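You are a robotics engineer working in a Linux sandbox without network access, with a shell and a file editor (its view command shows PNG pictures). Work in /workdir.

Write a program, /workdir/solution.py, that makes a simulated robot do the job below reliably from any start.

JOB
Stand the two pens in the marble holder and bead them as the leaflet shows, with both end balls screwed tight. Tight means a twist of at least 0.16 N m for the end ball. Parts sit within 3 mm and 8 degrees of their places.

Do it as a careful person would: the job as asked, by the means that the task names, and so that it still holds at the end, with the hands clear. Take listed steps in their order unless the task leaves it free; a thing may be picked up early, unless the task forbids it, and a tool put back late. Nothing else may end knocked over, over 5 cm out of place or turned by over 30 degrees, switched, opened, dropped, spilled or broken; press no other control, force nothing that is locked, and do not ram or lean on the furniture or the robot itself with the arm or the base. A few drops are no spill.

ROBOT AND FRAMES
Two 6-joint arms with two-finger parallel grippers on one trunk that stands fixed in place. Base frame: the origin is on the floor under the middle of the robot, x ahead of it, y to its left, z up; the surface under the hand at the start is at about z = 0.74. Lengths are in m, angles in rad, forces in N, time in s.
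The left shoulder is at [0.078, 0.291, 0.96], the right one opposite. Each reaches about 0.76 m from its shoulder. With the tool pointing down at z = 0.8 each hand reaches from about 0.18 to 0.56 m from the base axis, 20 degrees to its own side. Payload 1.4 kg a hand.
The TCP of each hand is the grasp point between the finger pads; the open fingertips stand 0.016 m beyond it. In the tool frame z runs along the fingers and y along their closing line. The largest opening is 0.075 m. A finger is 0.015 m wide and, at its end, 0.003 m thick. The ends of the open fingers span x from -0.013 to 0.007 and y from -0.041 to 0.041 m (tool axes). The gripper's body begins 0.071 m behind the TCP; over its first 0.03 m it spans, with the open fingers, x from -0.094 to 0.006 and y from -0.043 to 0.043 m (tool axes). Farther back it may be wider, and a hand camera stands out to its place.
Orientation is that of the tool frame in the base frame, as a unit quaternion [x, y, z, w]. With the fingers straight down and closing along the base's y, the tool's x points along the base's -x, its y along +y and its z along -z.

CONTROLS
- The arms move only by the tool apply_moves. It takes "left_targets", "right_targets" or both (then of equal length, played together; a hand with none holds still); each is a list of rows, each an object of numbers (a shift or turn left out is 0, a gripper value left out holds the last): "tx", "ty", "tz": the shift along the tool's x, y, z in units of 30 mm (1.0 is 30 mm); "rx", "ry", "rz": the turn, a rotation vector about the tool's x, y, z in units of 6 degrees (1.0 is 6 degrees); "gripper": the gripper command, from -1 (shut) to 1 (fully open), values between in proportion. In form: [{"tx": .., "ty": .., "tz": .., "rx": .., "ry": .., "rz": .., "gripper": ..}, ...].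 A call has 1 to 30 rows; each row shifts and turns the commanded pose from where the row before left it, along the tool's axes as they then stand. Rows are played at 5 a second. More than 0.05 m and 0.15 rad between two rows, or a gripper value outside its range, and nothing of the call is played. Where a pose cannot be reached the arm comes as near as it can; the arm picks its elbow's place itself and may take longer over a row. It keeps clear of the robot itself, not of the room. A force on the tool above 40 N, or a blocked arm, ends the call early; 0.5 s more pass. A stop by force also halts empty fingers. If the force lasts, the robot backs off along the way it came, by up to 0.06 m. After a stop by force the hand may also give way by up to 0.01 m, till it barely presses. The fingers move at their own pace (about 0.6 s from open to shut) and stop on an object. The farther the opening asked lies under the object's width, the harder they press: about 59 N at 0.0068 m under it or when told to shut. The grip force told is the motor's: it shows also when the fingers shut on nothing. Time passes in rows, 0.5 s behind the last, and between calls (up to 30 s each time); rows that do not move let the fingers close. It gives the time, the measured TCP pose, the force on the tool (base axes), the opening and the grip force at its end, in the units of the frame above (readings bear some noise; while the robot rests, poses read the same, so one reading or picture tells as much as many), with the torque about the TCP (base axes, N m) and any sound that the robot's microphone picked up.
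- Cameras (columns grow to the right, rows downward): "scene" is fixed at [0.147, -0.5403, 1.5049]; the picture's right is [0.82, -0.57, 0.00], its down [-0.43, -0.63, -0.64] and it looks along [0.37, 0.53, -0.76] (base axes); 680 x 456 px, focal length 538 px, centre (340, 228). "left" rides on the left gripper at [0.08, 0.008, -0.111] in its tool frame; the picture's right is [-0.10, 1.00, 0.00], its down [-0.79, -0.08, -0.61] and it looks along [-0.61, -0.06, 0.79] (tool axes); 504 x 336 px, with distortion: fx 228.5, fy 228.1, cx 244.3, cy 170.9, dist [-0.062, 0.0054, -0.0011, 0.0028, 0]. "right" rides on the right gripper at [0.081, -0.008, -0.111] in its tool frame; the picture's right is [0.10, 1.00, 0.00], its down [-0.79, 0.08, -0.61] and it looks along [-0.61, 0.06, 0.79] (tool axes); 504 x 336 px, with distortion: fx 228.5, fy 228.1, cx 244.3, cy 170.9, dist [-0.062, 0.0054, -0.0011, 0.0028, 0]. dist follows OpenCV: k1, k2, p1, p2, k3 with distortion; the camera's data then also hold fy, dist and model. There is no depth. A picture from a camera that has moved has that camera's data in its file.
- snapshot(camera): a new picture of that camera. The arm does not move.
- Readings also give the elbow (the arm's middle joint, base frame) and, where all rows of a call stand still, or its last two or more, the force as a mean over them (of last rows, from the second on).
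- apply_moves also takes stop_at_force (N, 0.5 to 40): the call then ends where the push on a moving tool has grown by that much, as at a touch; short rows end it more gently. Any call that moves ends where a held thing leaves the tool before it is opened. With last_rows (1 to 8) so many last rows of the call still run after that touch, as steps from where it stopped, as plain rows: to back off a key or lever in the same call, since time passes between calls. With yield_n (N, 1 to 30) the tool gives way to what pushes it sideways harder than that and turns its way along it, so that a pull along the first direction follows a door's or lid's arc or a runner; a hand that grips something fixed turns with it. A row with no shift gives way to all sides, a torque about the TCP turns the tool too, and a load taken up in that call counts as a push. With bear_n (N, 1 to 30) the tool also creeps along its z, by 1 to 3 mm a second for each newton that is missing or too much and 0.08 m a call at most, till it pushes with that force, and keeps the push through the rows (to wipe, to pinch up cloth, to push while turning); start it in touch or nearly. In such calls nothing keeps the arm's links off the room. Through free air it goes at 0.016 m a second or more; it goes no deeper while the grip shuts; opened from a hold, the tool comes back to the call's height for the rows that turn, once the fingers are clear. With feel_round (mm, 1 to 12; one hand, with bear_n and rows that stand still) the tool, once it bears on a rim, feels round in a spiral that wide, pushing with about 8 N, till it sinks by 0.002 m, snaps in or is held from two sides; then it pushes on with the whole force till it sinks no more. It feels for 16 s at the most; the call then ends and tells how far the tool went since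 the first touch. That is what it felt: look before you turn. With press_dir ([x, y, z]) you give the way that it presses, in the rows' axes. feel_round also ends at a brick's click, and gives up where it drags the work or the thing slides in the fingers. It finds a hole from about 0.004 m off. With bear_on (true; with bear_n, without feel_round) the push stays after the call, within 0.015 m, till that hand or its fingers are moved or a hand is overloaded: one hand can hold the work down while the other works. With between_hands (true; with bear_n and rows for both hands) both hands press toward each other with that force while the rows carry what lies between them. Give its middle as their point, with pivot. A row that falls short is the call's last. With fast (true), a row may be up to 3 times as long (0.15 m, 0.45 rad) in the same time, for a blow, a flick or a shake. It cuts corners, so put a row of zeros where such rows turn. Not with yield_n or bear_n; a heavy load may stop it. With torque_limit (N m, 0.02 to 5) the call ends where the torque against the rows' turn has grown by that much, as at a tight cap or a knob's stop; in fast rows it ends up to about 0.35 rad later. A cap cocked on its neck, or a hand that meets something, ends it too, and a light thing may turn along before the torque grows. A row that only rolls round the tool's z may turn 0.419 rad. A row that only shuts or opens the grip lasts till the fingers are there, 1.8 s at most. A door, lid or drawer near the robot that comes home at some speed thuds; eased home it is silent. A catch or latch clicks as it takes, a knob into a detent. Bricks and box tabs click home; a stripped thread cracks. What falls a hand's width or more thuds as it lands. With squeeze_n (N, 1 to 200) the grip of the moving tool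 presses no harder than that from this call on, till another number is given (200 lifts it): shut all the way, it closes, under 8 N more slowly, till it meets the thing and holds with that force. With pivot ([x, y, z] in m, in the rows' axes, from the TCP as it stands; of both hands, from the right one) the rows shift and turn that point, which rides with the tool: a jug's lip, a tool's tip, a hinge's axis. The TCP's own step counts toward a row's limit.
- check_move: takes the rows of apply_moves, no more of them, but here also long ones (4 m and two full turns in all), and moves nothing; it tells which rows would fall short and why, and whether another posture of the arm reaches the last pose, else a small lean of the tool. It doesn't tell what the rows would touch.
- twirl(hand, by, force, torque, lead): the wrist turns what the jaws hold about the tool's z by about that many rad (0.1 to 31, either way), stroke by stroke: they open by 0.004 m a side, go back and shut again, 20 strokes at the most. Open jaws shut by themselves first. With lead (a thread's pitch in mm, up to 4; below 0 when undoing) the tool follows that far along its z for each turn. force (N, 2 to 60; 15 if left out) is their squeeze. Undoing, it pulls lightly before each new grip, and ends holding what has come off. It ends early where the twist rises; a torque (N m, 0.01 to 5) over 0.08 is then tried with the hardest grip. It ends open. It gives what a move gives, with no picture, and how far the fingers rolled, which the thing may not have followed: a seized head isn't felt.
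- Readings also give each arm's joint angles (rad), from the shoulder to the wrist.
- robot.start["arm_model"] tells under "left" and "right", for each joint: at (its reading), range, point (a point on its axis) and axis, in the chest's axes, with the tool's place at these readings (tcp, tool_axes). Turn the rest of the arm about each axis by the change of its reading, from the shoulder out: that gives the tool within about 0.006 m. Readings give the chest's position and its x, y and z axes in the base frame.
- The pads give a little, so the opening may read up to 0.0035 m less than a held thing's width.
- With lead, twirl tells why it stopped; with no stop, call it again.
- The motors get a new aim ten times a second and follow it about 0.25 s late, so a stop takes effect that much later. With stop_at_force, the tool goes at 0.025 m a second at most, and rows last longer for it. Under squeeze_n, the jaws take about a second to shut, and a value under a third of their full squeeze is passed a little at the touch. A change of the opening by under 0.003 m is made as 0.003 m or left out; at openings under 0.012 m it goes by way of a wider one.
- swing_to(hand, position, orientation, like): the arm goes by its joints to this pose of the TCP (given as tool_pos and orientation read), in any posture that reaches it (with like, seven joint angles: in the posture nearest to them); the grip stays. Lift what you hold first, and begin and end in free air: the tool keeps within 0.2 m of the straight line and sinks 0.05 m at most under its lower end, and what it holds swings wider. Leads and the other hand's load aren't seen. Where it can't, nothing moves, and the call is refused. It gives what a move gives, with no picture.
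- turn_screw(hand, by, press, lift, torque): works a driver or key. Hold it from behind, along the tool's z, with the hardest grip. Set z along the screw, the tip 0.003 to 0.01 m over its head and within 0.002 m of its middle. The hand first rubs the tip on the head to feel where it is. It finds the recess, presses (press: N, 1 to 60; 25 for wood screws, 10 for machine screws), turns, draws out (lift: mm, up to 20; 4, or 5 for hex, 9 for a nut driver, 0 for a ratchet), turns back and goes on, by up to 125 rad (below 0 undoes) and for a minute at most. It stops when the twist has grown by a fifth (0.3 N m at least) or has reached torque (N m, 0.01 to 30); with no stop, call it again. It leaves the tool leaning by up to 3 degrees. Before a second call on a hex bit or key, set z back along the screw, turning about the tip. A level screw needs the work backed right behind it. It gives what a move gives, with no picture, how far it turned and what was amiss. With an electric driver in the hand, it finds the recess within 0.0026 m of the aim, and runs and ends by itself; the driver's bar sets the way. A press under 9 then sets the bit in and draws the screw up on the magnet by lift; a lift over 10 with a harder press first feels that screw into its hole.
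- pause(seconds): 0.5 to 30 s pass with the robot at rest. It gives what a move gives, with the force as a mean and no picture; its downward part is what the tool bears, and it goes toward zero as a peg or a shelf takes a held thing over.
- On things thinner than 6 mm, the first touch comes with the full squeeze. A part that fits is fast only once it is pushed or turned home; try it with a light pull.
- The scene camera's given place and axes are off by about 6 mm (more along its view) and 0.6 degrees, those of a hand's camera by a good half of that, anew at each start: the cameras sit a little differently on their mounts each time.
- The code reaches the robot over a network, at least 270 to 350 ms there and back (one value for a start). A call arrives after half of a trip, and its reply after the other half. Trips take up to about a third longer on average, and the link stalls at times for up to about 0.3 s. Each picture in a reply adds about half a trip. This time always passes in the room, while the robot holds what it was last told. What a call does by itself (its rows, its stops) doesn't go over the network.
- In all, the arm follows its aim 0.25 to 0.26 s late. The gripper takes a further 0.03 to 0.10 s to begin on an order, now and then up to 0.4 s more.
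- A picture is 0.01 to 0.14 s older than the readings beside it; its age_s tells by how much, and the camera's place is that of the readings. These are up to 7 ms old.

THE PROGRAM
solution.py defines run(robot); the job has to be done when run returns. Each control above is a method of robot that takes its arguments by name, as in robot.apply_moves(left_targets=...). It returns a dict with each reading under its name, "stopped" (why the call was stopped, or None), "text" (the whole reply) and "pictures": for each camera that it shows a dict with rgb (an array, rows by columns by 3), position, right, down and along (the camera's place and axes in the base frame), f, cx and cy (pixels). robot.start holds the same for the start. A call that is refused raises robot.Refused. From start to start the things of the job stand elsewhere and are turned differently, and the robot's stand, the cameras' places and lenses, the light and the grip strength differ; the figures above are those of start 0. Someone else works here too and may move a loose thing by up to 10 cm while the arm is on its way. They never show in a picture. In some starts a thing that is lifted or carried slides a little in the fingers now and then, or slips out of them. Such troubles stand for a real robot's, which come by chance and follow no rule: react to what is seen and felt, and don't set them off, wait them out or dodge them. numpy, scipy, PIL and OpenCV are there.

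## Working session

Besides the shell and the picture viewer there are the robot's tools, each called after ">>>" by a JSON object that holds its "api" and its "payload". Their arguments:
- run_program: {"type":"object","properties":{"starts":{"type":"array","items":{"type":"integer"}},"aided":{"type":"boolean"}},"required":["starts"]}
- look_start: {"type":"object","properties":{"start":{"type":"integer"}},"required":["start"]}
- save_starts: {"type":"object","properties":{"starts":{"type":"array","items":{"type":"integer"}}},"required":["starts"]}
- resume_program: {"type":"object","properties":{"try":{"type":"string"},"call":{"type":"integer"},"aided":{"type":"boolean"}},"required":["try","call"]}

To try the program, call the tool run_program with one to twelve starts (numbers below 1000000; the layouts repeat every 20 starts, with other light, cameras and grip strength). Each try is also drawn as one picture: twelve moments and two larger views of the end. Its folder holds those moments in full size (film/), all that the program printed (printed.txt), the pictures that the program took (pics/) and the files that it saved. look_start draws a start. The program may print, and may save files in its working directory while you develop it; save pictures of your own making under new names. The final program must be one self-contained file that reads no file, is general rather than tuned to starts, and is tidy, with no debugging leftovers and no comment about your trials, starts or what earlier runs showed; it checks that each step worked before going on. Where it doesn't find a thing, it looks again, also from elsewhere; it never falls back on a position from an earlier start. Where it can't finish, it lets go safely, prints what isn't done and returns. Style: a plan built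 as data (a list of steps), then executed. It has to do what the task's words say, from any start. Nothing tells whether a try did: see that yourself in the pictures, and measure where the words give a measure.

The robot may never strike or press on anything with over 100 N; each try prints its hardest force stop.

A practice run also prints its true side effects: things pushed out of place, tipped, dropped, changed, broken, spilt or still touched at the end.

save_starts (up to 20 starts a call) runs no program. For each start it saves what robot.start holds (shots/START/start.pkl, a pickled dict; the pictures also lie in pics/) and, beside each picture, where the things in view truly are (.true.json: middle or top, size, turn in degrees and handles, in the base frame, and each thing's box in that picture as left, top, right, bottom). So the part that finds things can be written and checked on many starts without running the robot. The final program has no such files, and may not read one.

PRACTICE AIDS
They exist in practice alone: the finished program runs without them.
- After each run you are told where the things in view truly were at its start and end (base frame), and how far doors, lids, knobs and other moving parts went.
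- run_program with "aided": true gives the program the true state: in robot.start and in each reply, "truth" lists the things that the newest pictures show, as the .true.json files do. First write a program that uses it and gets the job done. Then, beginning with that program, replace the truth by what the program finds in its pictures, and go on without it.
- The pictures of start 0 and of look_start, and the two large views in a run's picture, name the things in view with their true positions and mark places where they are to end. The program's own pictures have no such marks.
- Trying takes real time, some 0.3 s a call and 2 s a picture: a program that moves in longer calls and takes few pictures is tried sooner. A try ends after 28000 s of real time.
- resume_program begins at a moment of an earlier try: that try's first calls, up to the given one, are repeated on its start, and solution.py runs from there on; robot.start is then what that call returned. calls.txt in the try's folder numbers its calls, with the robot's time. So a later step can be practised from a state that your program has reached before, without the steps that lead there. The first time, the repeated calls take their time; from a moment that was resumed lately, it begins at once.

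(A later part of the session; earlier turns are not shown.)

```bash
cd /workdir; cat src/p4_scene.py | tail -n +331; cat dev/shim.py; cat dev/ed.py; cat dev/ck.py
```

```text
            place, yaw, score = matches(evidence, points, template, degrees_from(0, 175, 5))[0]
            if score > 0.15:
                pens = [Pen(name, place + 0.033 * level(way), level(way)) for way in (yaw, yaw + np.pi)]
                fits = [self.fit_pen(pen, views, 0.005) for pen in pens]
                ratings = [fit + self.rod_fit(pen, views) + 0.05 * (known is not None and known @ pen.axis > 0.9)
                           for fit, pen in zip(fits, pens)]
                pen = pens[np.argmax(ratings)]
                found.append((self.fit_pen(pen, views, 0.005) * self.barrel_tint(pen, views), pen))
                note(name, height, score, np.array(fits), np.array(ratings), self.barrel_tint(pen, views), pen.middle)
        rating, pen = max(found, key=lambda option: option[0], default=(0, None))
        if rating > 0.19:
            self.pens[name] = pen
        return rating > 0.19

    def fit_pen(self, pen, views, step):
        """Fit a lying pen's place and heading to the pictures, and tell how well they fit."""
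        start, yaw, stations = pen.middle, heading_of(pen.axis), pen.stations()
        axes = turn(yaw * UP)

        def pose_of(changes):
            return start + (changes * [1, 1, 0]) @ axes.T, level(yaw + changes[..., 2])

        change, fit = fit_outline(views, lambda changes, eye: pen_outline(stations, *pose_of(changes), eye),
                                  np.zeros(3), [step, 0.0015, 0.025], self.screens(), 3, True)
        pen.middle, pen.axis = pose_of(change)
        return fit

    def rod_fit(self, pen, views):
        """How clearly the pictures show a lying pen's rod as a thin grey line. This tells its ends apart."""
        rod, total, count = pen.at(np.linspace(COLLAR + 0.018, ROD_END - 0.003, 30)[:, None]), 0, 10
        for view in views:
            toward = view.eye - pen.middle
            side = unit(np.cross(pen.axis, toward)) * (ROD_RADIUS + 2 * PIXEL * norm(toward))
            left, middle, right = (pick_pixels(view.sharp, view.project(rod + k * side)) for k in (-1, 0, 1))
            ridge = np.maximum(np.minimum((middle - left) @ STEEL, (middle - right) @ STEEL) - 0.01, 0)
            seen = view.shows(rod, self.screens())
            total, count = total + (seen * ridge / (ridge + 0.04)).sum(), count + seen.sum()
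        return total / count

    def barrel_tint(self, pen, views):
        """The share of a lying pen's barrel that has the pen's tint."""
        line = pen.at(np.linspace(CONE_END + 0.003, COLLAR - 0.003, 20)[:, None])
        seen = np.array([view.shows(line, self.screens()) for view in views])
        return (seen & [has_tint(view, line, PEN_TONES[pen.name][0]) for view in views]).sum() / (seen.sum() + 1)

    def find_beads(self, views, names, area=WORK_AREA):
        """Look for beads of these kinds, apart from those already known. Gives the new ones."""
        taken = [box for thing in self.beads + list(self.pens.values()) for box in thing.boxes()]
        taken += [Box(box.middle, box.half + UP, box.axes, 0.015 if box.half[2] == KIT_HEIGHT else -0.007)
                  for box in self.kit] + self.decoys
        blobs = [blob for height in (TABLE + 0.0085, BOARD_TOP + 0.01)
                 for blob in zip(*shared_blobs(views, area_grid(height, area), self.screens()))]
        on_holder = area_grid(HOLDER_TOP + 0.0085, self.holder.middle[:2] + np.array([[-0.08], [0.08]]))
        blobs += [(place, tone + [0, 0, MARBLE_LIGHTNESS], strength)
                  for place, tone, strength in zip(*shared_blobs(views, on_holder, self.screens()))
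                  if self.floor_at(place) == HOLDER_TOP and any(pen.beads for pen in self.pens.values())]
        blobs = [blob for blob in blobs if min((box.distance(blob[0]) for box in taken), default=1) > 0.004]
        blobs.sort(key=lambda blob: -blob[2])
        blobs = [blob for i, blob in enumerate(blobs) if self.on_table(blob[0], -0.01)
                 and all(norm((blob[0] - other[0])[:2]) > 0.014 for other in blobs[:i])]
        places, tones, strengths = (np.reshape([blob[k] for blob in blobs], shape)
                                    for k, shape in enumerate([(-1, 3), (-1, 3), -1]))
        usual = np.array([0.33 * norm(np.array(KINDS[name].tone)) for name in names])[:, None]
        cost = np.array([tone_miss(tones, KINDS[name])**2 for name in names]).reshape(len(names), -1)
        cost = cost + 3 * np.maximum(np.log(usual / strengths), 0)**2
        note("beads", [(name, np.sort(row)[:3].round(1).tolist()) for name, row in zip(names, cost)])
        found = [self.add_bead(names[row], places[column])
                 for row, column in zip(*linear_sum_assignment(np.c_[cost, np.full((len(names),) * 2, 16)]))
                 if column < len(blobs)]
        for bead in found:
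            for view in views:
                self.sight(view, bead, 0.006)
        return found

    def add_bead(self, name, place):
        self.beads.append(Bead(name, self.new_mark(np.r_[place[:2], self.floor_at(place) + KINDS[name].foot])))
        return self.beads[-1]

    def new_mark(self, place):
        self.calibration.marks.append(Mark(place, place, (0.004, 0.004, 0.0008)))
        return self.calibration.marks[-1]

    def fit_axis(self, bead, views):
        """Fit a lying bead's axis to close pictures. Gives middle, axis and the lead of 'upright'."""
        kind, floor = bead.kind, self.floor_at(bead.middle)
        screens = self.screens() + self.boards

        def pose_of(poses):
            axes = np.sin(poses[..., 2:3]) * level(poses[..., 3]) + np.cos(poses[..., 2:3]) * UP
            return np.concatenate([poses[..., :2], floor + kind.rest_height(axes)[..., None]], -1), axes

        def score(poses):
            middles, axes = pose_of(poses)
            total = 0
            for view in views:
                toward = unit(view.eye - bead.middle)
                points, normals = solid_outline(kind.profile, axes, toward, 24)
                seen = view.shows(bead.middle + solid_outline(kind.profile, UP, toward, 24)[0], screens)
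                total += edge_score(view, middles[:, None] + points, normals, 1.2, seen)
                if kind.mirrored and seen.mean() > 0.6:
                    total += 0.25 * hole_score(view, middles, axes, kind)
            return total / len(views)

        shifts = np.stack(grid(*[np.arange(-0.003, 0.0035, 0.001)] * 2), -1) + bead.middle[:2]
        fits = []
        for low, high in ((0, 0), (0.55, 1.57) if kind.mirrored else (1.55, 1.9)):
            tilts, ways = grid(np.arange(low, high + 0.01, 0.25), degrees_from(0, 350, 12) * bool(high))
            starts = np.unique(np.c_[tilts, ways], axis=0)
            starts = np.c_[np.repeat(shifts, len(starts), 0), np.tile(starts, (len(shifts), 1))]
            scores = np.concatenate([score(part) for part in np.array_split(starts, len(starts) // 500 + 1)])
            fits.append(climb(lambda poses: score(poses) - (poses[:, 2] < low) - (poses[:, 2] > high),
                              starts[np.argmax(scores)], [0.0005, 0.0005, 0.12, 0.1], 3, 1))
        lead = fits[0][1] - fits[1][1]
        return *pose_of(fits[int(lead < 0)][0]), lead

    def outline_in_sight(self, view, bead):
        """A lying bead's outline and which of its points a picture shows, or None if it shows too few."""
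        toward, distance = unit(view.eye - bead.middle), norm(view.eye - bead.middle)
        if toward[2] < 0.1 or distance > 0.55 or not view.shows(bead.middle):
            return None
        outline = solid_outline(bead.kind.profile, bead.axis, toward)
        screens = self.screens() + [other.boxes()[0] for other in self.beads
                                    if other is not bead and norm(other.middle - bead.middle) < 0.06
                                    and norm(view.eye - other.middle) < distance]
        screens += self.boards * (self.floor_at(bead.middle) == TABLE)
        seen = view.shows(bead.middle + 1.15 * outline[0], screens)
        return (outline, seen) if seen.mean() > 0.7 else None

    def sight(self, view, bead, search):
        """Measure a lying bead in a picture for the calibration. Tells if it was made out."""
        outline, seen = self.outline_in_sight(view, bead) or (None, None)
        if not outline:
            return False
        found, fit = measure(view, bead.middle, outline, search, seen / seen.mean())
        if fit < 0.25 or tint_share(view, found + 0.6 * outline[0][seen], bead.kind) < 0.5:
            return False
        bead.mark.sightings.append((view, view.ray_to(found), 0.4))
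        return True


def sideways(view, point):
    """The level direction across the line of sight."""
    return unit(np.cross(UP, point - view.eye))


def fit_lean(view, pen, along, screens, reach):
    """How far across the line of sight a point of an upright pen truly lies, and the fit."""
    stations, side = pen.stations(), sideways(view, pen.middle)
    points, normals = pen_outline(stations, pen.middle, pen.axis, view.eye)
    levers = np.tile(stations[0] - along, 2)
    share = np.stack([1 - levers / levers[0], levers / levers[0]])
    shifts, fit = fit_outline([view], lambda shifts, _: (points + (shifts @ share)[..., None] * side, normals),
                              np.zeros(2), [0.0006, 0.0006], screens, int(reach / 0.0006), True)
    return shifts[0], fit


def fit_held_pen(view, name, spot, axis, hinge):
    """The axis of a pen that may have turned between the pads about the gripped spot, and the fit."""
    stations, side = Pen(name, spot, axis).stations(), np.cross(hinge, axis)
    barrel = np.linspace(CONE_END, COLLAR - 0.008, 20)[:, None]

    def score(changes):
        axes = turn(changes[:, :1] * hinge) @ axis
        middles = spot + changes[:, 1:] * side - PEN_GRIP * axes
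        points, normals = pen_outline(stations, middles, axes, view.eye)
        tones = pick_pixels(view.sharp, view.project(middles[:, None] + barrel * axes[:, None]))
        return (edge_score(view, points, normals, 1.5, view.shows(points), True)
                + 0.3 * likeness(tones[..., :2], *np.array(PEN_TONES[name])[:, :2]).mean(-1))

    options = np.stack(grid(degrees_from(-60, 60, 0.6), np.arange(-0.004, 0.0045, 0.001)), -1)
    start = options[np.argmax(np.concatenate([score(part) for part in np.array_split(options, 8)]))]
    change, fit = climb(score, start, [0.005, 0.0005], 1)
    return turn(change[0] * hinge) @ axis, fit


def fingers_hide(arm, eye, points):
    """Whether one of an arm's fingers is between the eye and points that lie between its pads."""
    tcp, axes = arm.pose()
    eye, points = (eye - tcp) @ axes, (points - tcp) @ axes
    hidden = np.zeros(len(points), bool)
    for plane in np.sign(eye[1]) * (arm.width / 2 + np.array([0.0, 0.004])) if abs(eye[1]) > 0.02 else ():
        x, _, z = (points + ((plane - points[:, 1]) / (eye[1] - points[:, 1]))[:, None] * (eye - points)).T
        hidden |= (z < 0.0165) & (x < 0.007) & (x > -0.008 - 0.65 * (0.016 - z))
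    return hidden


def fit_bead(view, name, middle, axis, search, hand=None):
    """Where across the line of sight a bead near this place lies, or None. A hand may be holding it."""
    points, normals = solid_outline(KINDS[name].profile, axis, unit(view.eye - middle))
    seen = ~fingers_hide(hand, view.eye, middle + points) if hand else view.shows(middle + points)
    if seen.mean() < 0.3:
        return None
    found, fit = measure(view, middle, (points, normals), search, seen / seen.mean())
    inner = found + 0.7 * points[seen]
    share = tint_share(view, inner[~fingers_hide(hand, view.eye, inner)] if hand else inner, KINDS[name])
    note("bead", name, view.arm.name, seen.mean(), fit, share, (found - middle) * 1e3)
    return found if fit > 0.25 and share > 0.4 else None


def hole_score(view, middles, axes, kind):
    """How much darker than all round it the mouth of a bead's hole is, for many poses."""
    facing = dot(axes, unit(view.eye - middles))
    outward = axes * np.sign(facing)[..., None]
    first = unit(np.cross(outward, [0.3, 0.5, 0.01]))
    ring = circle(8)[:, :2] @ np.stack([first, np.cross(outward, first)], -2)
    mouths = (middles + (kind.foot - 0.0004) * outward)[..., None, :]
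    around, inside = (pick_pixels(view.sharp, view.project(points))[..., 2] for points in (
        mouths + 0.0042 * ring - 0.0008 * outward[..., None, :], mouths + 0.0008 * ring))
    contrast = np.sort(around, -1)[..., 1:4].mean(-1) - inside.mean(-1)
    return np.maximum(contrast / (np.abs(contrast) + 0.1), -0.3) * np.clip(np.abs(facing) / 0.25 - 0.5, 0, 1)


def has_tint(view, points, tone):
    """Which of these points have the tint of a tone, in whatever light or shade they lie."""
    tones, shades = pick_pixels(view.sharp, view.project(points)), view.shades(tone)
    tint = np.stack([np.interp(tones[..., 2], shades[:, 2], shades[:, k]) for k in (0, 1)], -1)
    tints = np.array([tint, (tint + tone[:2]) / 2])
    along = np.clip(dot(tones[..., :2], tints) / dot(tints, tints), 0.6, 1.5)[..., None] * tints
    return (norm(tones[..., :2] - along) < 0.1 + 0.15 * norm(along)).any(0)


def tint_share(view, points, kind):
    return has_tint(view, points, kind.tone).sum() / max(len(points), 1)


def pen_tints(view, pen, screens, reach=0.006):
    """For a standing pen's barrel and each of its beads: the share of it that has the right tint.

    The pen is shifted to where that fits best. Parts that are hidden get NaN.
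    """
    side, toward = sideways(view, pen.middle), unit(view.eye - pen.middle)
    up = unit(np.cross(toward, side)) * np.sign(np.cross(toward, side)[2])
    front = unit(toward * [1, 1, 0])
    parts = [(-0.008, 0.012, BARREL_RADIUS, PEN_TONES[pen.name][0])]
    parts += [(seat, 0.35 * KINDS[name].foot, KINDS[name].width / 2, KINDS[name].tone)
              for name, seat in zip(pen.beads, pen.seats())]
    across, along = (values[:, None] for values in grid(np.linspace(-0.5, 0.5, 5), np.linspace(-1, 1, 3)))
    shifts = np.stack(grid(np.arange(-reach, reach + 1e-4, 0.001), np.arange(-0.004, 0.0041, 0.001)), -1) @ [side, up]
    shares = np.full((len(parts), len(shifts)), np.nan)
    for share, (middle, half, radius, tone) in zip(shares, parts):
        points = pen.at(middle + half * along) + radius * (across * side + 0.9 * front)
        seen = view.shows(points, screens)
        if seen.mean() > 0.5:
            share[:] = has_tint(view, points[seen] + shifts[:, None], tone).mean(-1)
    return shares[:, np.argmax(np.nansum(shares, 0) - 10 * norm(shifts))]


def bare_rod_fit(view, pen, screens):
    """How clearly a picture shows the bare rod where a standing pen's newest bead should be."""
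    seat, side = pen.seats()[-1], sideways(view, pen.middle)
    shifts = fit_lean(view, pen, seat, screens, 0.006)[0] + np.linspace(-0.001, 0.001, 5)
    along, normals = np.tile(np.linspace(-0.001, 0.003, 5), 2)[:, None], np.repeat([side, -side], 5, 0)
    edges = pen.at(seat + along) + ROD_RADIUS * normals + shifts[:, None, None] * side
    return edge_score(view, edges, normals, paired=True).max()


def note(*words):
    pass
"runs the built program with a log of all calls, its notes saved, and a checkpoint before each step"
import sys; sys.path[:0]=['/workdir/dev']
import numpy as np, time, traceback, pickle, glob
import prog
from devlog import Logged
def fmt(w):
    if isinstance(w,(float,np.floating)): return '%.3g'%w
    if isinstance(w,np.ndarray): return '['+' '.join('%.4g'%round(float(x),3 if np.abs(w).max()<1.01 else 1) for x in w.ravel())+']'
    return str(w)
def run(robot,resume=None,last=99,hook=None,cases=True):
    r=Logged(robot); f=open('notes.txt','w'); t0=time.process_time()
    def note(*w): w[0] is None or f.write('%d %.0f '%(r.n,r.clock)+' '.join(map(fmt,w))+'\n'); f.flush()
    prog.note=note
    prog.print=lambda *a:(print(*[str(x)[:90] for x in a]),note('PRINT',*[str(x)[:110] for x in a]))
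    attempt=prog.Job.attempt; plan=list(prog.PLAN); first=0
    if resume:
        first=resume[1]; job,r.n=pickle.load(open('/workdir/runs/%s/step%02d.pk'%resume,'rb')); job.motion.robot=r
        prog.Job.__new__=lambda cls,*a:job
        prog.Job.__init__=lambda *a:None
    prog.PLAN[:]=plan[first:last+1]; count=[first]
    def wrapped(s,step):
        s.tidy_up(); s.motion.robot=None; pickle.dump((s,r.n),open('step%02d.pk'%count[0],'wb')); s.motion.robot=r
        note('CHECKPOINT',count[0],'cpu %.0f'%(time.process_time()-t0)); count[0]+=1
        if hook: hook(s,count[0]-1)
        return attempt(s,step)
    prog.Job.attempt=wrapped
    snap=prog.Job.snap
    def snapped(s,arm):
        v=snap(s,arm); who=sys._getframe(1)
        while who.f_code.co_name.startswith('<'): who=who.f_back
        if cases and who.f_code.co_name not in('survey','look'):
            class P(pickle.Pickler):
                def persistent_id(p,o): return 0 if (isinstance(o,prog.View) and o is not v) or o is r else None
            P(open('case%04d.pk'%r.n,'wb')).dump(dict(job=s,view=v,who=who.f_code.co_name,step=plan[count[0]-1].arguments,truth=r.truth))
        return v
    prog.Job.snap=snapped
    try: prog.run(r)
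    except Exception: open('error.txt','w').write(traceback.format_exc()); print(traceback.format_exc()[-250:])
    note('END cpu %.0f'%(time.process_time()-t0))
import sys
def sub(f,a,b,n=1):
    p='/workdir/src/'+[x for x in __import__('os').listdir('/workdir/src') if x.startswith(f)][0]; s=open(p).read()
    assert s.count(a)>=1,(f,a[:60]); assert n==0 or s.count(a)==n,(f,s.count(a),a[:60]); open(p,'w').write(s.replace(a,b))
def between(f,a,b,new):
    "replace from the start of a up to the start of b (b=None: to the end)"
    p='/workdir/src/'+[x for x in __import__('os').listdir('/workdir/src') if x.startswith(f)][0]; s=open(p).read()
    assert s.count(a)==1,(f,s.count(a),a); i=s.index(a); j=len(s) if b is None else s.index(b,i+1); open(p,'w').write(s[:i]+new+s[j:])
from sv import *
import prog
from shim import fmt
prog.note=lambda *w:w[0] is None or print('  ',*map(fmt,w))
def checkpoint(run,step):
    run=os.path.basename(glob.glob('/workdir/runs/'+run+'*')[0])
    return pickle.load(open(f'/workdir/runs/{run}/step{step:02d}.pk','rb'))
from replay import Replay,End
def replaying(run,step):
    "the job at a checkpoint, with a robot that replays the log from there"
    run=os.path.basename(glob.glob('/workdir/runs/'+run+'*')[0]); job,n=checkpoint(run,step)
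    first=int(open(f'/workdir/runs/{run}/notes.txt').readline().split()[0]); r=Replay(run)
    for _ in range(n-first): next(r.it)
    r.n=n; job.motion.robot=r
    return job,r
def do(job,step):
    _,action,a,_=PLAN[step]
    try: action(job,*a)
    except End as e: print('END',e)
    except Trouble as e: print('TROUBLE',e)
```

```bash
cd /workdir; cat src/p1_core.py
```

```text
"""Stand two pens in the marble holder, bead them as the leaflet shows and screw on the end balls.

The arms' readings are several degrees off, so the program first surveys the table with both hand
cameras and fits the arms' errors and the places of the parts to those pictures. It then works
through PLAN. Every step looks again before it acts, checks its result and is repeated if need be.
"""
from contextlib import contextmanager, suppress
from dataclasses import dataclass, field, replace
from functools import cached_property
from typing import Callable, NamedTuple

import cv2
import numpy as np
from scipy.optimize import linear_sum_assignment
from scipy.spatial.transform import Rotation

cv2.setNumThreads(1)


class Trouble(Exception):
    """A step could not be done, or did not have the effect that it should have."""


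class FallsShort(Trouble):
    """An arm did not get to a pose."""


class NoRoom(Trouble):
    """No pose was found in which a hand can do something."""


# ----------------------------------------------------------------------------------------------
# Geometry
# ----------------------------------------------------------------------------------------------

TABLE = 0.74
UP = np.array([0.0, 0.0, 1.0])


def dot(a, b):
    return np.einsum("...i,...i", a, b)


def norm(v):
    return np.sqrt(dot(v, v))


def unit(v):
    return v / np.maximum(norm(v), 1e-12)[..., None]


def largest(v):
    return np.maximum(np.maximum(v[..., 0], v[..., 1]), v[..., 2])


def level(angle):
    """The horizontal unit vector with this heading."""
    return np.stack([np.cos(angle), np.sin(angle), np.zeros_like(angle)], -1)


def heading_of(v):
    return np.arctan2(v[..., 1], v[..., 0])


def turn(vector):
    """Rotation matrices from rotation vectors."""
    vector = np.asarray(vector, float)
    return Rotation.from_rotvec(vector.reshape(-1, 3)).as_matrix().reshape(vector.shape + (3,))


def turn_vector(matrix):
    return Rotation.from_matrix(matrix).as_rotvec()


def attitude(heading, pitch, roll=0.0):
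    """Tool axes (columns), from radians. All zero is fingers down; pitch tips them ahead."""
    heading, pitch, roll = (np.asarray(a, float)[..., None]
                            for a in np.broadcast_arrays(heading, pitch, roll))
    ahead = level(heading[..., 0])
    left = np.cross(UP, ahead)
    side = np.cos(roll) * left + np.sin(roll) * UP
    down = np.sin(roll) * left - np.cos(roll) * UP
    z = np.cos(pitch) * down + np.sin(pitch) * ahead
    return np.stack([np.cross(side, z), side, z], -1)


def frame_along(z):
    """Some axes (columns) whose third one is z."""
    x = unit(np.cross(z, [1.0, 0.0, 0.0] if abs(z[2]) > 0.7 else UP))
    return np.stack([x, np.cross(z, x), z], -1)


def grid(*values):
    """All combinations of the given values, as one flat array for each argument."""
    return [a.ravel() for a in np.meshgrid(*values, indexing="ij")]


def degrees_from(first, last, step):
    return np.radians(np.arange(first, last + 1e-6, step))


@dataclass(eq=False)
class Box:
    """An obstacle: a box with rounded edges, which makes it a ball or a rod if it is thin."""
    middle: np.ndarray
    half: tuple
    axes: np.ndarray = field(default_factory=lambda: np.eye(3))
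    radius: float = 0.0

    def distance(self, points):
        beyond = np.abs((points - self.middle) @ self.axes) - self.half
        return norm(np.maximum(beyond, 0)) + np.minimum(largest(beyond), 0) - self.radius

    def corners(self):
        return self.middle + (np.stack(grid(*[[-1, 1]] * 3), -1) * self.half) @ self.axes.T

    def hides(self, eye, points):
        """Whether the box lies between the eye and the points."""
        start, way = (eye - self.middle) @ self.axes, (points - eye) @ self.axes + 1e-9
        half = np.copysign(np.add(self.half, self.radius), way)
        enter, leave = largest((-half - start) / way), -largest((start - half) / way)
        return (enter < leave) & (enter < 1) & (leave > 0)


# ----------------------------------------------------------------------------------------------
# Arms
# ----------------------------------------------------------------------------------------------

SHOULDER_OUT, UPPER_ARM, FOREARM, FOREARM_BEND, WRIST = 0.02, 0.26407, 0.25226, 0.24004, 0.074
TCP_FROM_WRIST = np.array([0.04403, 0.0, 0.16636])
JOINTS = [0, 1, 3, 4, 5, 6]
MID_POSTURE = np.array([0.5, 0.2, 1.8, 0.9, 1.57, 0.0])
FULLY_OPEN = 0.075
ROBOT_STAND = Box(np.array([-0.1, 0.0, 0.81]), (0.258, 0.6, 0.048))

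# The hand as balls in the tool frame: x, z and radius for a finger; x, y, z and radius for the rest.
FINGER_BALLS = np.array([
    [0.003, 0.014, 0.002], [-0.005, 0.014, 0.002],
    [0.002, 0.005, 0.003], [-0.005, 0.005, 0.003], [-0.012, 0.005, 0.003],
    [0.001, -0.006, 0.004], [-0.010, -0.006, 0.004], [-0.020, -0.006, 0.004],
    [0.000, -0.018, 0.005], [-0.015, -0.018, 0.005], [-0.029, -0.018, 0.005],
    [-0.003, -0.034, 0.009], [-0.022, -0.034, 0.008], [-0.042, -0.036, 0.007],
    [-0.008, -0.056, 0.014], [-0.035, -0.056, 0.013], [-0.060, -0.052, 0.011],
    [-0.084, -0.056, 0.010]])
PALM_BALLS = np.array(
    [[x, y, -0.086, 0.019] for x in (-0.011, -0.044, -0.077) for y in (-0.026, 0.0, 0.026)]
    + [[-0.044, 0, -0.125, 0.036], [-0.044, 0, -0.166, 0.042],
       [0.022, 0, -0.112, 0.010], [0.052, 0, -0.116, 0.012], [0.083, 0, -0.122, 0.017]])
LINK_RADIUS = 0.047

# What the readings leave out, as slices of an arm's error vector, and how large each part may be.
# The joints' errors are their six offsets, then their sags under load, then their gains.
JOINT_ERRORS = slice(0, 18)
BASE_TURN, BASE_SHIFT, LENS_TURN, LENS_SHIFT = (slice(i, i + 3) for i in (18, 21, 24, 27))
ERROR_SPREAD = np.r_[[0.02] * 3, [0.05] * 3, [0.003] * 3, [0.015] * 3, [0.012] * 6,
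                     [0.015] * 3, [0.008] * 3, [0.005] * 3, [0.0005] * 3]


class Arm:
    """One arm: its kinematics, the errors of its readings and its present state.

    Joint vectors are always as read. Poses are true ones unless their name says 'read'.
    """

    def __init__(self, name, start):
        self.name = name
        self.side = 1 if name == "right" else -1
        self.base = np.array([0.06, -0.3 * self.side, 0.96])
        self.low, self.high = np.array(start["arm_model"][name]["range"])[JOINTS].T
        self.error = np.zeros(len(ERROR_SPREAD))
        self.expected_error = np.zeros(len(ERROR_SPREAD))
        self.table_tone = np.zeros(3, np.float32)
        self.load = np.zeros((0, 4))
        self.mounts = []
        self.read(start)
        self.aim = self.q.copy()
        self.note_mount(start["pictures"][name])

    def read(self, reply):
        """Take over the readings of a reply."""
        axes = self.chain(np.array(reply[f"{self.name}_joint angles"])[JOINTS])[1]
        self.q = self.solve(np.array(reply[f"{self.name}_tool_pos"]), axes)[0]
        self.width = reply[f"{self.name}_gripper_width"]
        self.squeeze = reply[f"{self.name}_grasp_force"]
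        note(setattr(self, "force", np.array(reply[f"{self.name}_wrist_force"])), setattr(self, "torque", np.array(reply[f"{self.name}_wrist_torque"])))

    def note_mount(self, picture):
        """Average where the pictures' data put the camera in the tool frame."""
        point, axes = self.chain(self.q)[:2]
        lens = np.stack([picture[key] for key in ("right", "down", "along")], -1)
        self.mounts.append(np.r_[axes.T @ (picture["position"] - point), turn_vector(axes.T @ lens)])
        mean = np.mean(self.mounts, 0)
        self.mount_read = mean[:3], turn(mean[3:])

    def chain(self, q):
        """Forward kinematics: the TCP, the tool's axes, and each joint's point and axis."""
        q = np.asarray(q, float)
        out = level(self.side * q[..., 0])
        across = np.cross(UP, out)

        def link(angle):
            return np.sin(angle)[..., None] * out + np.cos(angle)[..., None] * UP

        tilt = q[..., 1:4].sum(-1)
        shoulder = self.base + SHOULDER_OUT * out
        elbow = shoulder + UPPER_ARM * link(q[..., 1])
        knuckle = elbow + FOREARM * link(q[..., 1] + q[..., 2] - FOREARM_BEND)
        wrist = knuckle + WRIST * link(tilt)
        swing, spin = self.side * (np.pi / 2 - q[..., 4:5]), self.side * q[..., 5:6]
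        hinge = link(tilt + np.pi / 2)
        z = np.cos(swing) * link(tilt) + np.sin(swing) * across
        x = np.cos(spin) * hinge + np.sin(spin) * np.cross(z, hinge)
        axes = np.stack([x, np.cross(z, x), z], -1)
        points = np.stack([self.base + 0 * out, shoulder, elbow, knuckle, wrist, wrist], -2)
        pivots = np.stack([self.side * UP + 0 * out, across, across, across,
                           self.side * hinge, self.side * z], -2)
        return wrist + axes @ TCP_FROM_WRIST, axes, points, pivots

    def solve(self, point, axes):
        """Inverse kinematics: the joints, and how far (rad) they stay from their limits."""
        wrist = point - axes @ TCP_FROM_WRIST - self.base
        bearing = heading_of(wrist)
        out = level(bearing)
        x, y, z = np.moveaxis(np.broadcast_to(axes, wrist.shape + (3,)), -1, 0)
        tilt = np.arctan2(dot(z, out), z[..., 2]) % (2 * np.pi)
        far = norm(wrist[..., :2]) - SHOULDER_OUT - WRIST * np.sin(tilt)
        high = wrist[..., 2] - WRIST * np.cos(tilt)
        cosine = (far**2 + high**2 - UPPER_ARM**2 - FOREARM**2) / (2 * UPPER_ARM * FOREARM)
        bend = np.arccos(np.clip(cosine, -1, 1))
        lift = np.arctan2(far, high) - np.arctan2(FOREARM * np.sin(bend),
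                                                  UPPER_ARM + FOREARM * np.cos(bend))
        hinge = np.cos(tilt)[..., None] * out - np.sin(tilt)[..., None] * UP
        swing = np.arcsin(np.clip(dot(z, np.cross(UP, out)), -1, 1))
        q = np.stack([self.side * bearing, lift, bend + FOREARM_BEND,
                      tilt - lift - bend - FOREARM_BEND, np.pi / 2 - self.side * swing,
                      self.side * np.arctan2(-dot(y, hinge), dot(x, hinge))], -1)
        slack = np.minimum(np.minimum(q - self.low, self.high - q).min(-1), bend - 0.25)
        return q, np.minimum(slack, 1.3 - np.abs(swing))

    def error_terms(self, q):
        """What the offset, the sag and the gain of each joint are multiplied by."""
        tcp, _, points, pivots = self.chain(q)
        shoulder, elbow, knuckle, wrist = (points[..., i, :] for i in (1, 2, 3, 4))
        masses = [((shoulder + elbow) / 2, 1.4, 2), ((elbow + knuckle) / 2, 1.0, 3),
                  ((knuckle + wrist) / 2, 0.45, 4), (wrist, 0.4, 5), (0.6 * wrist + 0.4 * tcp, 0.7, 6)]
        weight = sum(-9.81 * mass * (np.arange(6) < carried_by)
                     * np.cross(pivots, middle[..., None, :] - points)[..., 2]
                     for middle, mass, carried_by in masses)
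        return np.stack([np.ones_like(weight), weight, q - MID_POSTURE], -2)

    def joint_error(self, q):
        return (self.error_terms(q) * self.error[JOINT_ERRORS].reshape(3, 6)).sum(-2)

    def true_chain(self, q):
        """Like chain, but where the arm truly is at these readings."""
        tcp, axes, points, pivots = self.chain(q + self.joint_error(q))
        skew, base = turn(self.error[BASE_TURN]), self.base + self.error[BASE_SHIFT]
        return ((tcp - self.base) @ skew.T + base, skew @ axes,
                (points - self.base) @ skew.T + base, pivots @ skew.T)

    def pose(self, q=None):
        return self.true_chain(self.q if q is None else q)[:2]

    def joints_for(self, point, axes):
        """The readings that put the tool at a true pose, and their distance from the limits."""
        skew = turn(self.error[BASE_TURN])
        true, slack = self.solve((point - self.base - self.error[BASE_SHIFT]) @ skew + self.base,
                                 skew.T @ axes)
        q = true - self.joint_error(true - self.joint_error(true))
        room = np.minimum(np.minimum(q - self.low, self.high - q).min(-1),
                          q[..., 2] - FOREARM_BEND - 0.25)
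        return q, np.minimum(room, slack + 0.1)

    def mount(self):
        """The camera's true place and axes in the tool frame."""
        point, axes = self.mount_read
        skew = turn(self.error[LENS_TURN])
        return skew @ point + self.error[LENS_SHIFT], skew @ axes

    def camera(self, q):
        tcp, axes = self.pose(q)
        point, lens = self.mount()
        return tcp + axes @ point, axes @ lens

    def sight(self, q, rays, points):
        """By how much (rad) the rays of pictures taken at q miss these points, and how that
        changes with the points and with the arm's errors."""
        tcp, axes, joints, pivots = self.true_chain(q)
        shift, lens = self.mount()
        reach = points - tcp - axes @ shift
        first = unit(np.cross(rays, [0.0, 1.0, 0.0]))
        across = np.stack([first, np.cross(rays, first)], -2) @ np.swapaxes(axes @ lens, -1, -2)
        by_point = across / norm(reach)[:, None, None]
        by_joint = np.cross(pivots, points[:, None] - joints)[:, None] * self.error_terms(q)[..., None]
        fixed, tool = np.broadcast_to(np.eye(3), axes.shape), np.swapaxes(axes, -1, -2)
        moves = np.concatenate([by_joint.reshape(len(points), -1, 3),
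                                np.cross(fixed, (points - self.base)[:, None]), fixed,
                                np.cross(tool, (points - tcp)[:, None]), tool], 1)
        return dot(by_point, reach[:, None]), by_point, -by_point @ np.swapaxes(moves, -1, -2)

    def hand_balls(self, width):
        """The hand and its load as rows of x, y, z (tool frame) and radius."""
        x, z, radius = FINGER_BALLS.T
        fingers = [np.stack([x, sign * (width / 2 + radius), z, radius], -1) for sign in (-1, 1)]
        return np.vstack(fingers + [PALM_BALLS, self.load])

    def balls(self, chain, width):
        """Middles and radii of balls that fill the hand and the forearm, hand first."""
        tcp, axes, points, _ = chain
        hand = self.hand_balls(width)
        share = np.linspace(0, 1, 5)[:, None]
        forearm = points[..., 3:4, :] * (1 - share) + points[..., 2:3, :] * share
        middles = tcp[..., None, :] + hand[:, :3] @ np.swapaxes(axes, -1, -2)
        return np.concatenate([middles, forearm], -2), np.r_[hand[:, 3], [LINK_RADIUS] * 5]

    def self_clearance(self, q, width, other, other_q=None, other_width=None):
        """Room (m) to the stand, the arms' bases, the own upper arm and the other arm.

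        The robot itself goes by the readings, so the hands' bodies also keep apart as read.
        """
        chain = self.chain(q)
        middles, radii = self.balls(chain, width)
        room = (ROBOT_STAND.distance(middles) - radii).min(-1) - 0.007
        hand, shoulder = middles[..., :-5, :], chain[2][..., 1:2, :]
        for start, way, radius in ((shoulder, chain[2][..., 2:3, :] - shoulder, 0.065),
                                   (self.base, -0.1 * UP, 0.065), (other.base, -0.1 * UP, 0.08)):
            share = np.clip(dot(hand - start, way) / dot(way, way), 0, 1)[..., None]
            room = np.minimum(room, (norm(hand - start - share * way) - radii[:-5]).min(-1) - radius)
        other_q = other.q if other_q is None else other_q
        for ours, chain, first in ((middles, other.chain(other_q), 2 * len(FINGER_BALLS)),
                                   (self.balls(self.true_chain(q), width)[0], other.true_chain(other_q), 0)):
            theirs, their_radii = (part[first:] for part in other.balls(chain, other_width or other.width))
            ours = ours[..., first:, :]
            squares = dot(ours, ours)[..., None] + dot(theirs, theirs) - 2 * ours @ theirs.T
            gaps = np.sqrt(np.maximum(squares, 0)) - radii[first:, None] - their_radii
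            margins = np.where(radii[first:, None] + their_radii > 0.025, 0.008, 0.002)
            room = np.minimum(room, (gaps - margins).min((-1, -2)))
        return room

    def clearance(self, q, width, obstacles):
        """Room (m) to the table and the obstacles, less a margin that grows away from the tips."""
        middles, radii = self.balls(self.true_chain(q), width)
        reach = norm(self.hand_balls(0)[:, :3] - [0, 0, 0.014])
        radii = radii + np.r_[np.minimum(0.04 * reach, 0.006), [0.01] * 5]
        room = (middles[..., 2] - TABLE - radii).min(-1)
        flat, size = middles.reshape(-1, 3), np.tile(radii, room.size)
        gaps = np.full(len(flat), np.inf)
        for box in obstacles:
            extent = np.abs(box.axes) @ box.half + box.radius + 0.03
            near = np.flatnonzero(flat[:, 2] - size < box.middle[2] + extent[2])
            near = near[(np.abs(flat[near, :2] - box.middle[:2]) < extent[:2] + size[near, None]).all(-1)]
            gaps[near] = np.minimum(gaps[near], box.distance(flat[near]) - size[near])
        return np.minimum(np.minimum(room, 0.03), gaps.reshape(middles.shape[:-1]).min(-1))


# ----------------------------------------------------------------------------------------------
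# Motion
# ----------------------------------------------------------------------------------------------

ROW_KEYS = ("tx", "ty", "tz", "rx", "ry", "rz")
ROW_UNITS = np.r_[[0.03] * 3, [np.radians(6)] * 3]
FAST, STEADY, SLOW, CREEP = 1.0, 0.6, 0.25, 0.05


def way_up(point):
    """The way up from a place, per unit of height. Beside the robot's stand it leans away from that."""
    return UP + [np.clip(10 * (0.21 - point[0]), 0, 0.4), 0, 0]


class Motion:
    """Drives the arms along paths that are given in joint readings."""

    def __init__(self, robot):
        self.robot = robot
        self.arms = [Arm(name, robot.start) for name in ("left", "right")]

    def other(self, arm):
        return self.arms[arm is self.arms[0]]

    def call(self, control, **arguments):
        try:
            reply = getattr(self.robot, control)(**arguments)
        except self.robot.Refused as refusal:
            raise Trouble(f"the robot refused {control}: {refusal}") from None
        for arm in self.arms if control not in ("snapshot", "check_move") else ():
            arm.read(reply)
        return reply

    @staticmethod
    def rows(arm, path, pace):
        """Rows that shift the arm's aim as the path runs, easing out at its end, and the last aim."""
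        fine = np.vstack([np.linspace(a, b, int(np.abs(b - a).max() / 0.02) + 2)[:-1]
                          for a, b in zip(path, path[1:])] + [path[-1]])
        tcp, axes = arm.chain(fine)[:2]
        swing = norm(turn_vector(np.swapaxes(axes[:-1], 1, 2) @ axes[1:]))
        cost = np.max([norm(np.diff(tcp, axis=0)) / 0.036, swing / 0.115,
                       np.abs(np.diff(fine, axis=0)).max(1) / 0.15], 0) / pace
        spent = np.r_[0, np.cumsum(cost + 1e-9)]
        brake = 0.25 * (spent[-1] > 1)
        marks = np.r_[np.linspace(0, spent[-1] - brake, int(spent[-1] - brake) + 2), [spent[-1]] * bool(brake)]
        aims = np.stack([np.interp(marks, spent, joint) for joint in fine.T], -1) + arm.aim - path[0]
        tcp, axes = arm.chain(aims)[:2]
        back = np.swapaxes(axes[:-1], 1, 2)
        steps = np.c_[dot(back, np.diff(tcp, axis=0)[:, None]), turn_vector(back @ axes[1:])] / ROW_UNITS
        return [dict(zip(ROW_KEYS, step)) for step in steps.tolist()], aims[-1]

    def can_follow(self, arm, path):
        """Ask the robot if it can follow a short path of joints."""
        rows = self.rows(arm, np.vstack([arm.q, path]), FAST)[0]
        return "fall short" not in self.call("check_move", **{f"{arm.name}_targets": rows[:30]})["text"]

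    def follow(self, arm, path, pace=STEADY, start=None, **limits):
        """Move along a path of joints. Stop at a limit of force or torque, and tell if it did."""
        rows, arm.aim = self.rows(arm, np.vstack([arm.q if start is None else start, path]), pace)
        limits = {name: value for name, value in limits.items() if value}
        for first in range(0, len(rows), 30):
            reply = self.call("apply_moves", **{f"{arm.name}_targets": rows[first:first + 30]}, **limits)
            short = "out of reach" in reply["text"]
            if reply["stopped"] or short:
                note("stopped", reply["stopped"])
                arm.aim = arm.q.copy()
                if short:
                    raise FallsShort(f"the {arm.name} arm falls short")
                if not limits:
                    raise Trouble(f"the {arm.name} arm {reply['stopped']}")
                return True
        return False

    def slide(self, arm, point, axes=None, pace=SLOW, touch=None):
        """Move the tool along a straight line."""
        begin, old = arm.pose()
        swing = np.zeros(3) if axes is None else turn_vector(axes @ old.T)
        count = int(max(norm(point - begin) / 0.01, norm(swing) / 0.08)) + 1
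        share = np.arange(1, count + 1)[:, None] / count
        path, slack = arm.joints_for(begin + share * (point - begin), turn(share * swing) @ old)
        if slack.min() < -0.05:
            raise FallsShort(f"the {arm.name} arm cannot reach along the line")
        return self.follow(arm, path, pace, stop_at_force=touch)

    def settle(self, arm, point, tolerance=0.0005):
        """Nudge the tool till the readings put it at a point. Its height matters less."""
        for _ in range(6):
            tcp = arm.pose()[0]
            if norm((point - tcp) * [1, 1, 0.5]) < tolerance:
                break
            self.slide(arm, tcp + (0.7 if norm(point - tcp) < 0.003 else 1) * (point - tcp))

    def grip(self, arm, width, squeeze=200):
        row = {"gripper": 2 * width / FULLY_OPEN - 1}
        self.call("apply_moves", **{f"{arm.name}_targets": [row]}, squeeze_n=squeeze)

    def room(self, arm, q, zones):
        """The room that an arm has to the robot itself and to each of some lists of obstacles."""
        return np.array([arm.self_clearance(q, arm.width, self.other(arm))]
                        + [arm.clearance(q, arm.width, zone) for zone in zones if zone])

    @staticmethod
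    def retreats(arm, q):
        """Postures above and behind the given one, drawn in or out if the arm needs it."""
        point, axes = arm.pose(q)
        ways = np.array([[0.04, 0], [0.09, 0], [0.15, 0], [0, 0.07], [0.08, 0.1]]) @ [way_up(point), -axes[:, 2]]
        inward = np.array([0, 0.03, -0.03, 0.06, 0.1])[:, None] * unit((arm.base - point) * [1, 1, 0])
        options, slack = arm.joints_for(point + ways[:, None] + inward, axes)
        return [row[np.argmax(able)] for row, able in zip(options, slack > 0.05) if able.any()] or [q]

    def route(self, arm, goal, *zones):
        """A path of joints to the goal that keeps well clear of everything, or the next best, or None.

        Where an end of the path lies close to a zone or within it, the room has to grow from there.
        """
        begin, end = self.room(arm, np.array([arm.q, goal]), zones).T[..., None]
        chance, tight = np.random.default_rng(0), []
        first, last = self.retreats(arm, arm.q), self.retreats(arm, goal)
        vias = [[]] + [[q] for q in first + last] + [[a, b] for a in first for b in last]
        vias.sort(key=lambda via: norm(np.diff([arm.q] + via + [goal], axis=0)).sum())
        vias += [[chance.choice(first), np.clip((arm.q + goal) / 2 + chance.normal([0, -0.3, 0, 0, 0, 0], 0.3),
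                                                arm.low + 0.3, arm.high - 0.3), chance.choice(last)]
                 for _ in range(40)]
        for via in vias:
            stops = [arm.q] + via + [goal]
            path = np.vstack([np.linspace(a, b, int(np.abs(b - a).max() / 0.025) + 2)[1:]
                              for a, b in zip(stops, stops[1:])])
            gone = np.cumsum(norm(np.diff(arm.chain(np.vstack([arm.q, path]))[0], axis=0)))
            wanted = np.minimum(begin + 0.15 * gone, end + 0.15 * (gone[-1] - gone)) - 0.002
            room = self.room(arm, path, zones)
            lack = (np.minimum(wanted, 0.013) - room).max()
            if lack <= 0:
                return path
            if (room > np.minimum(wanted - 0.002, 0.004)).all():
                tight.append((lack + 0.01 * gone[-1], path))
        return min(tight, key=lambda option: option[0], default=(0, None))[1]
```

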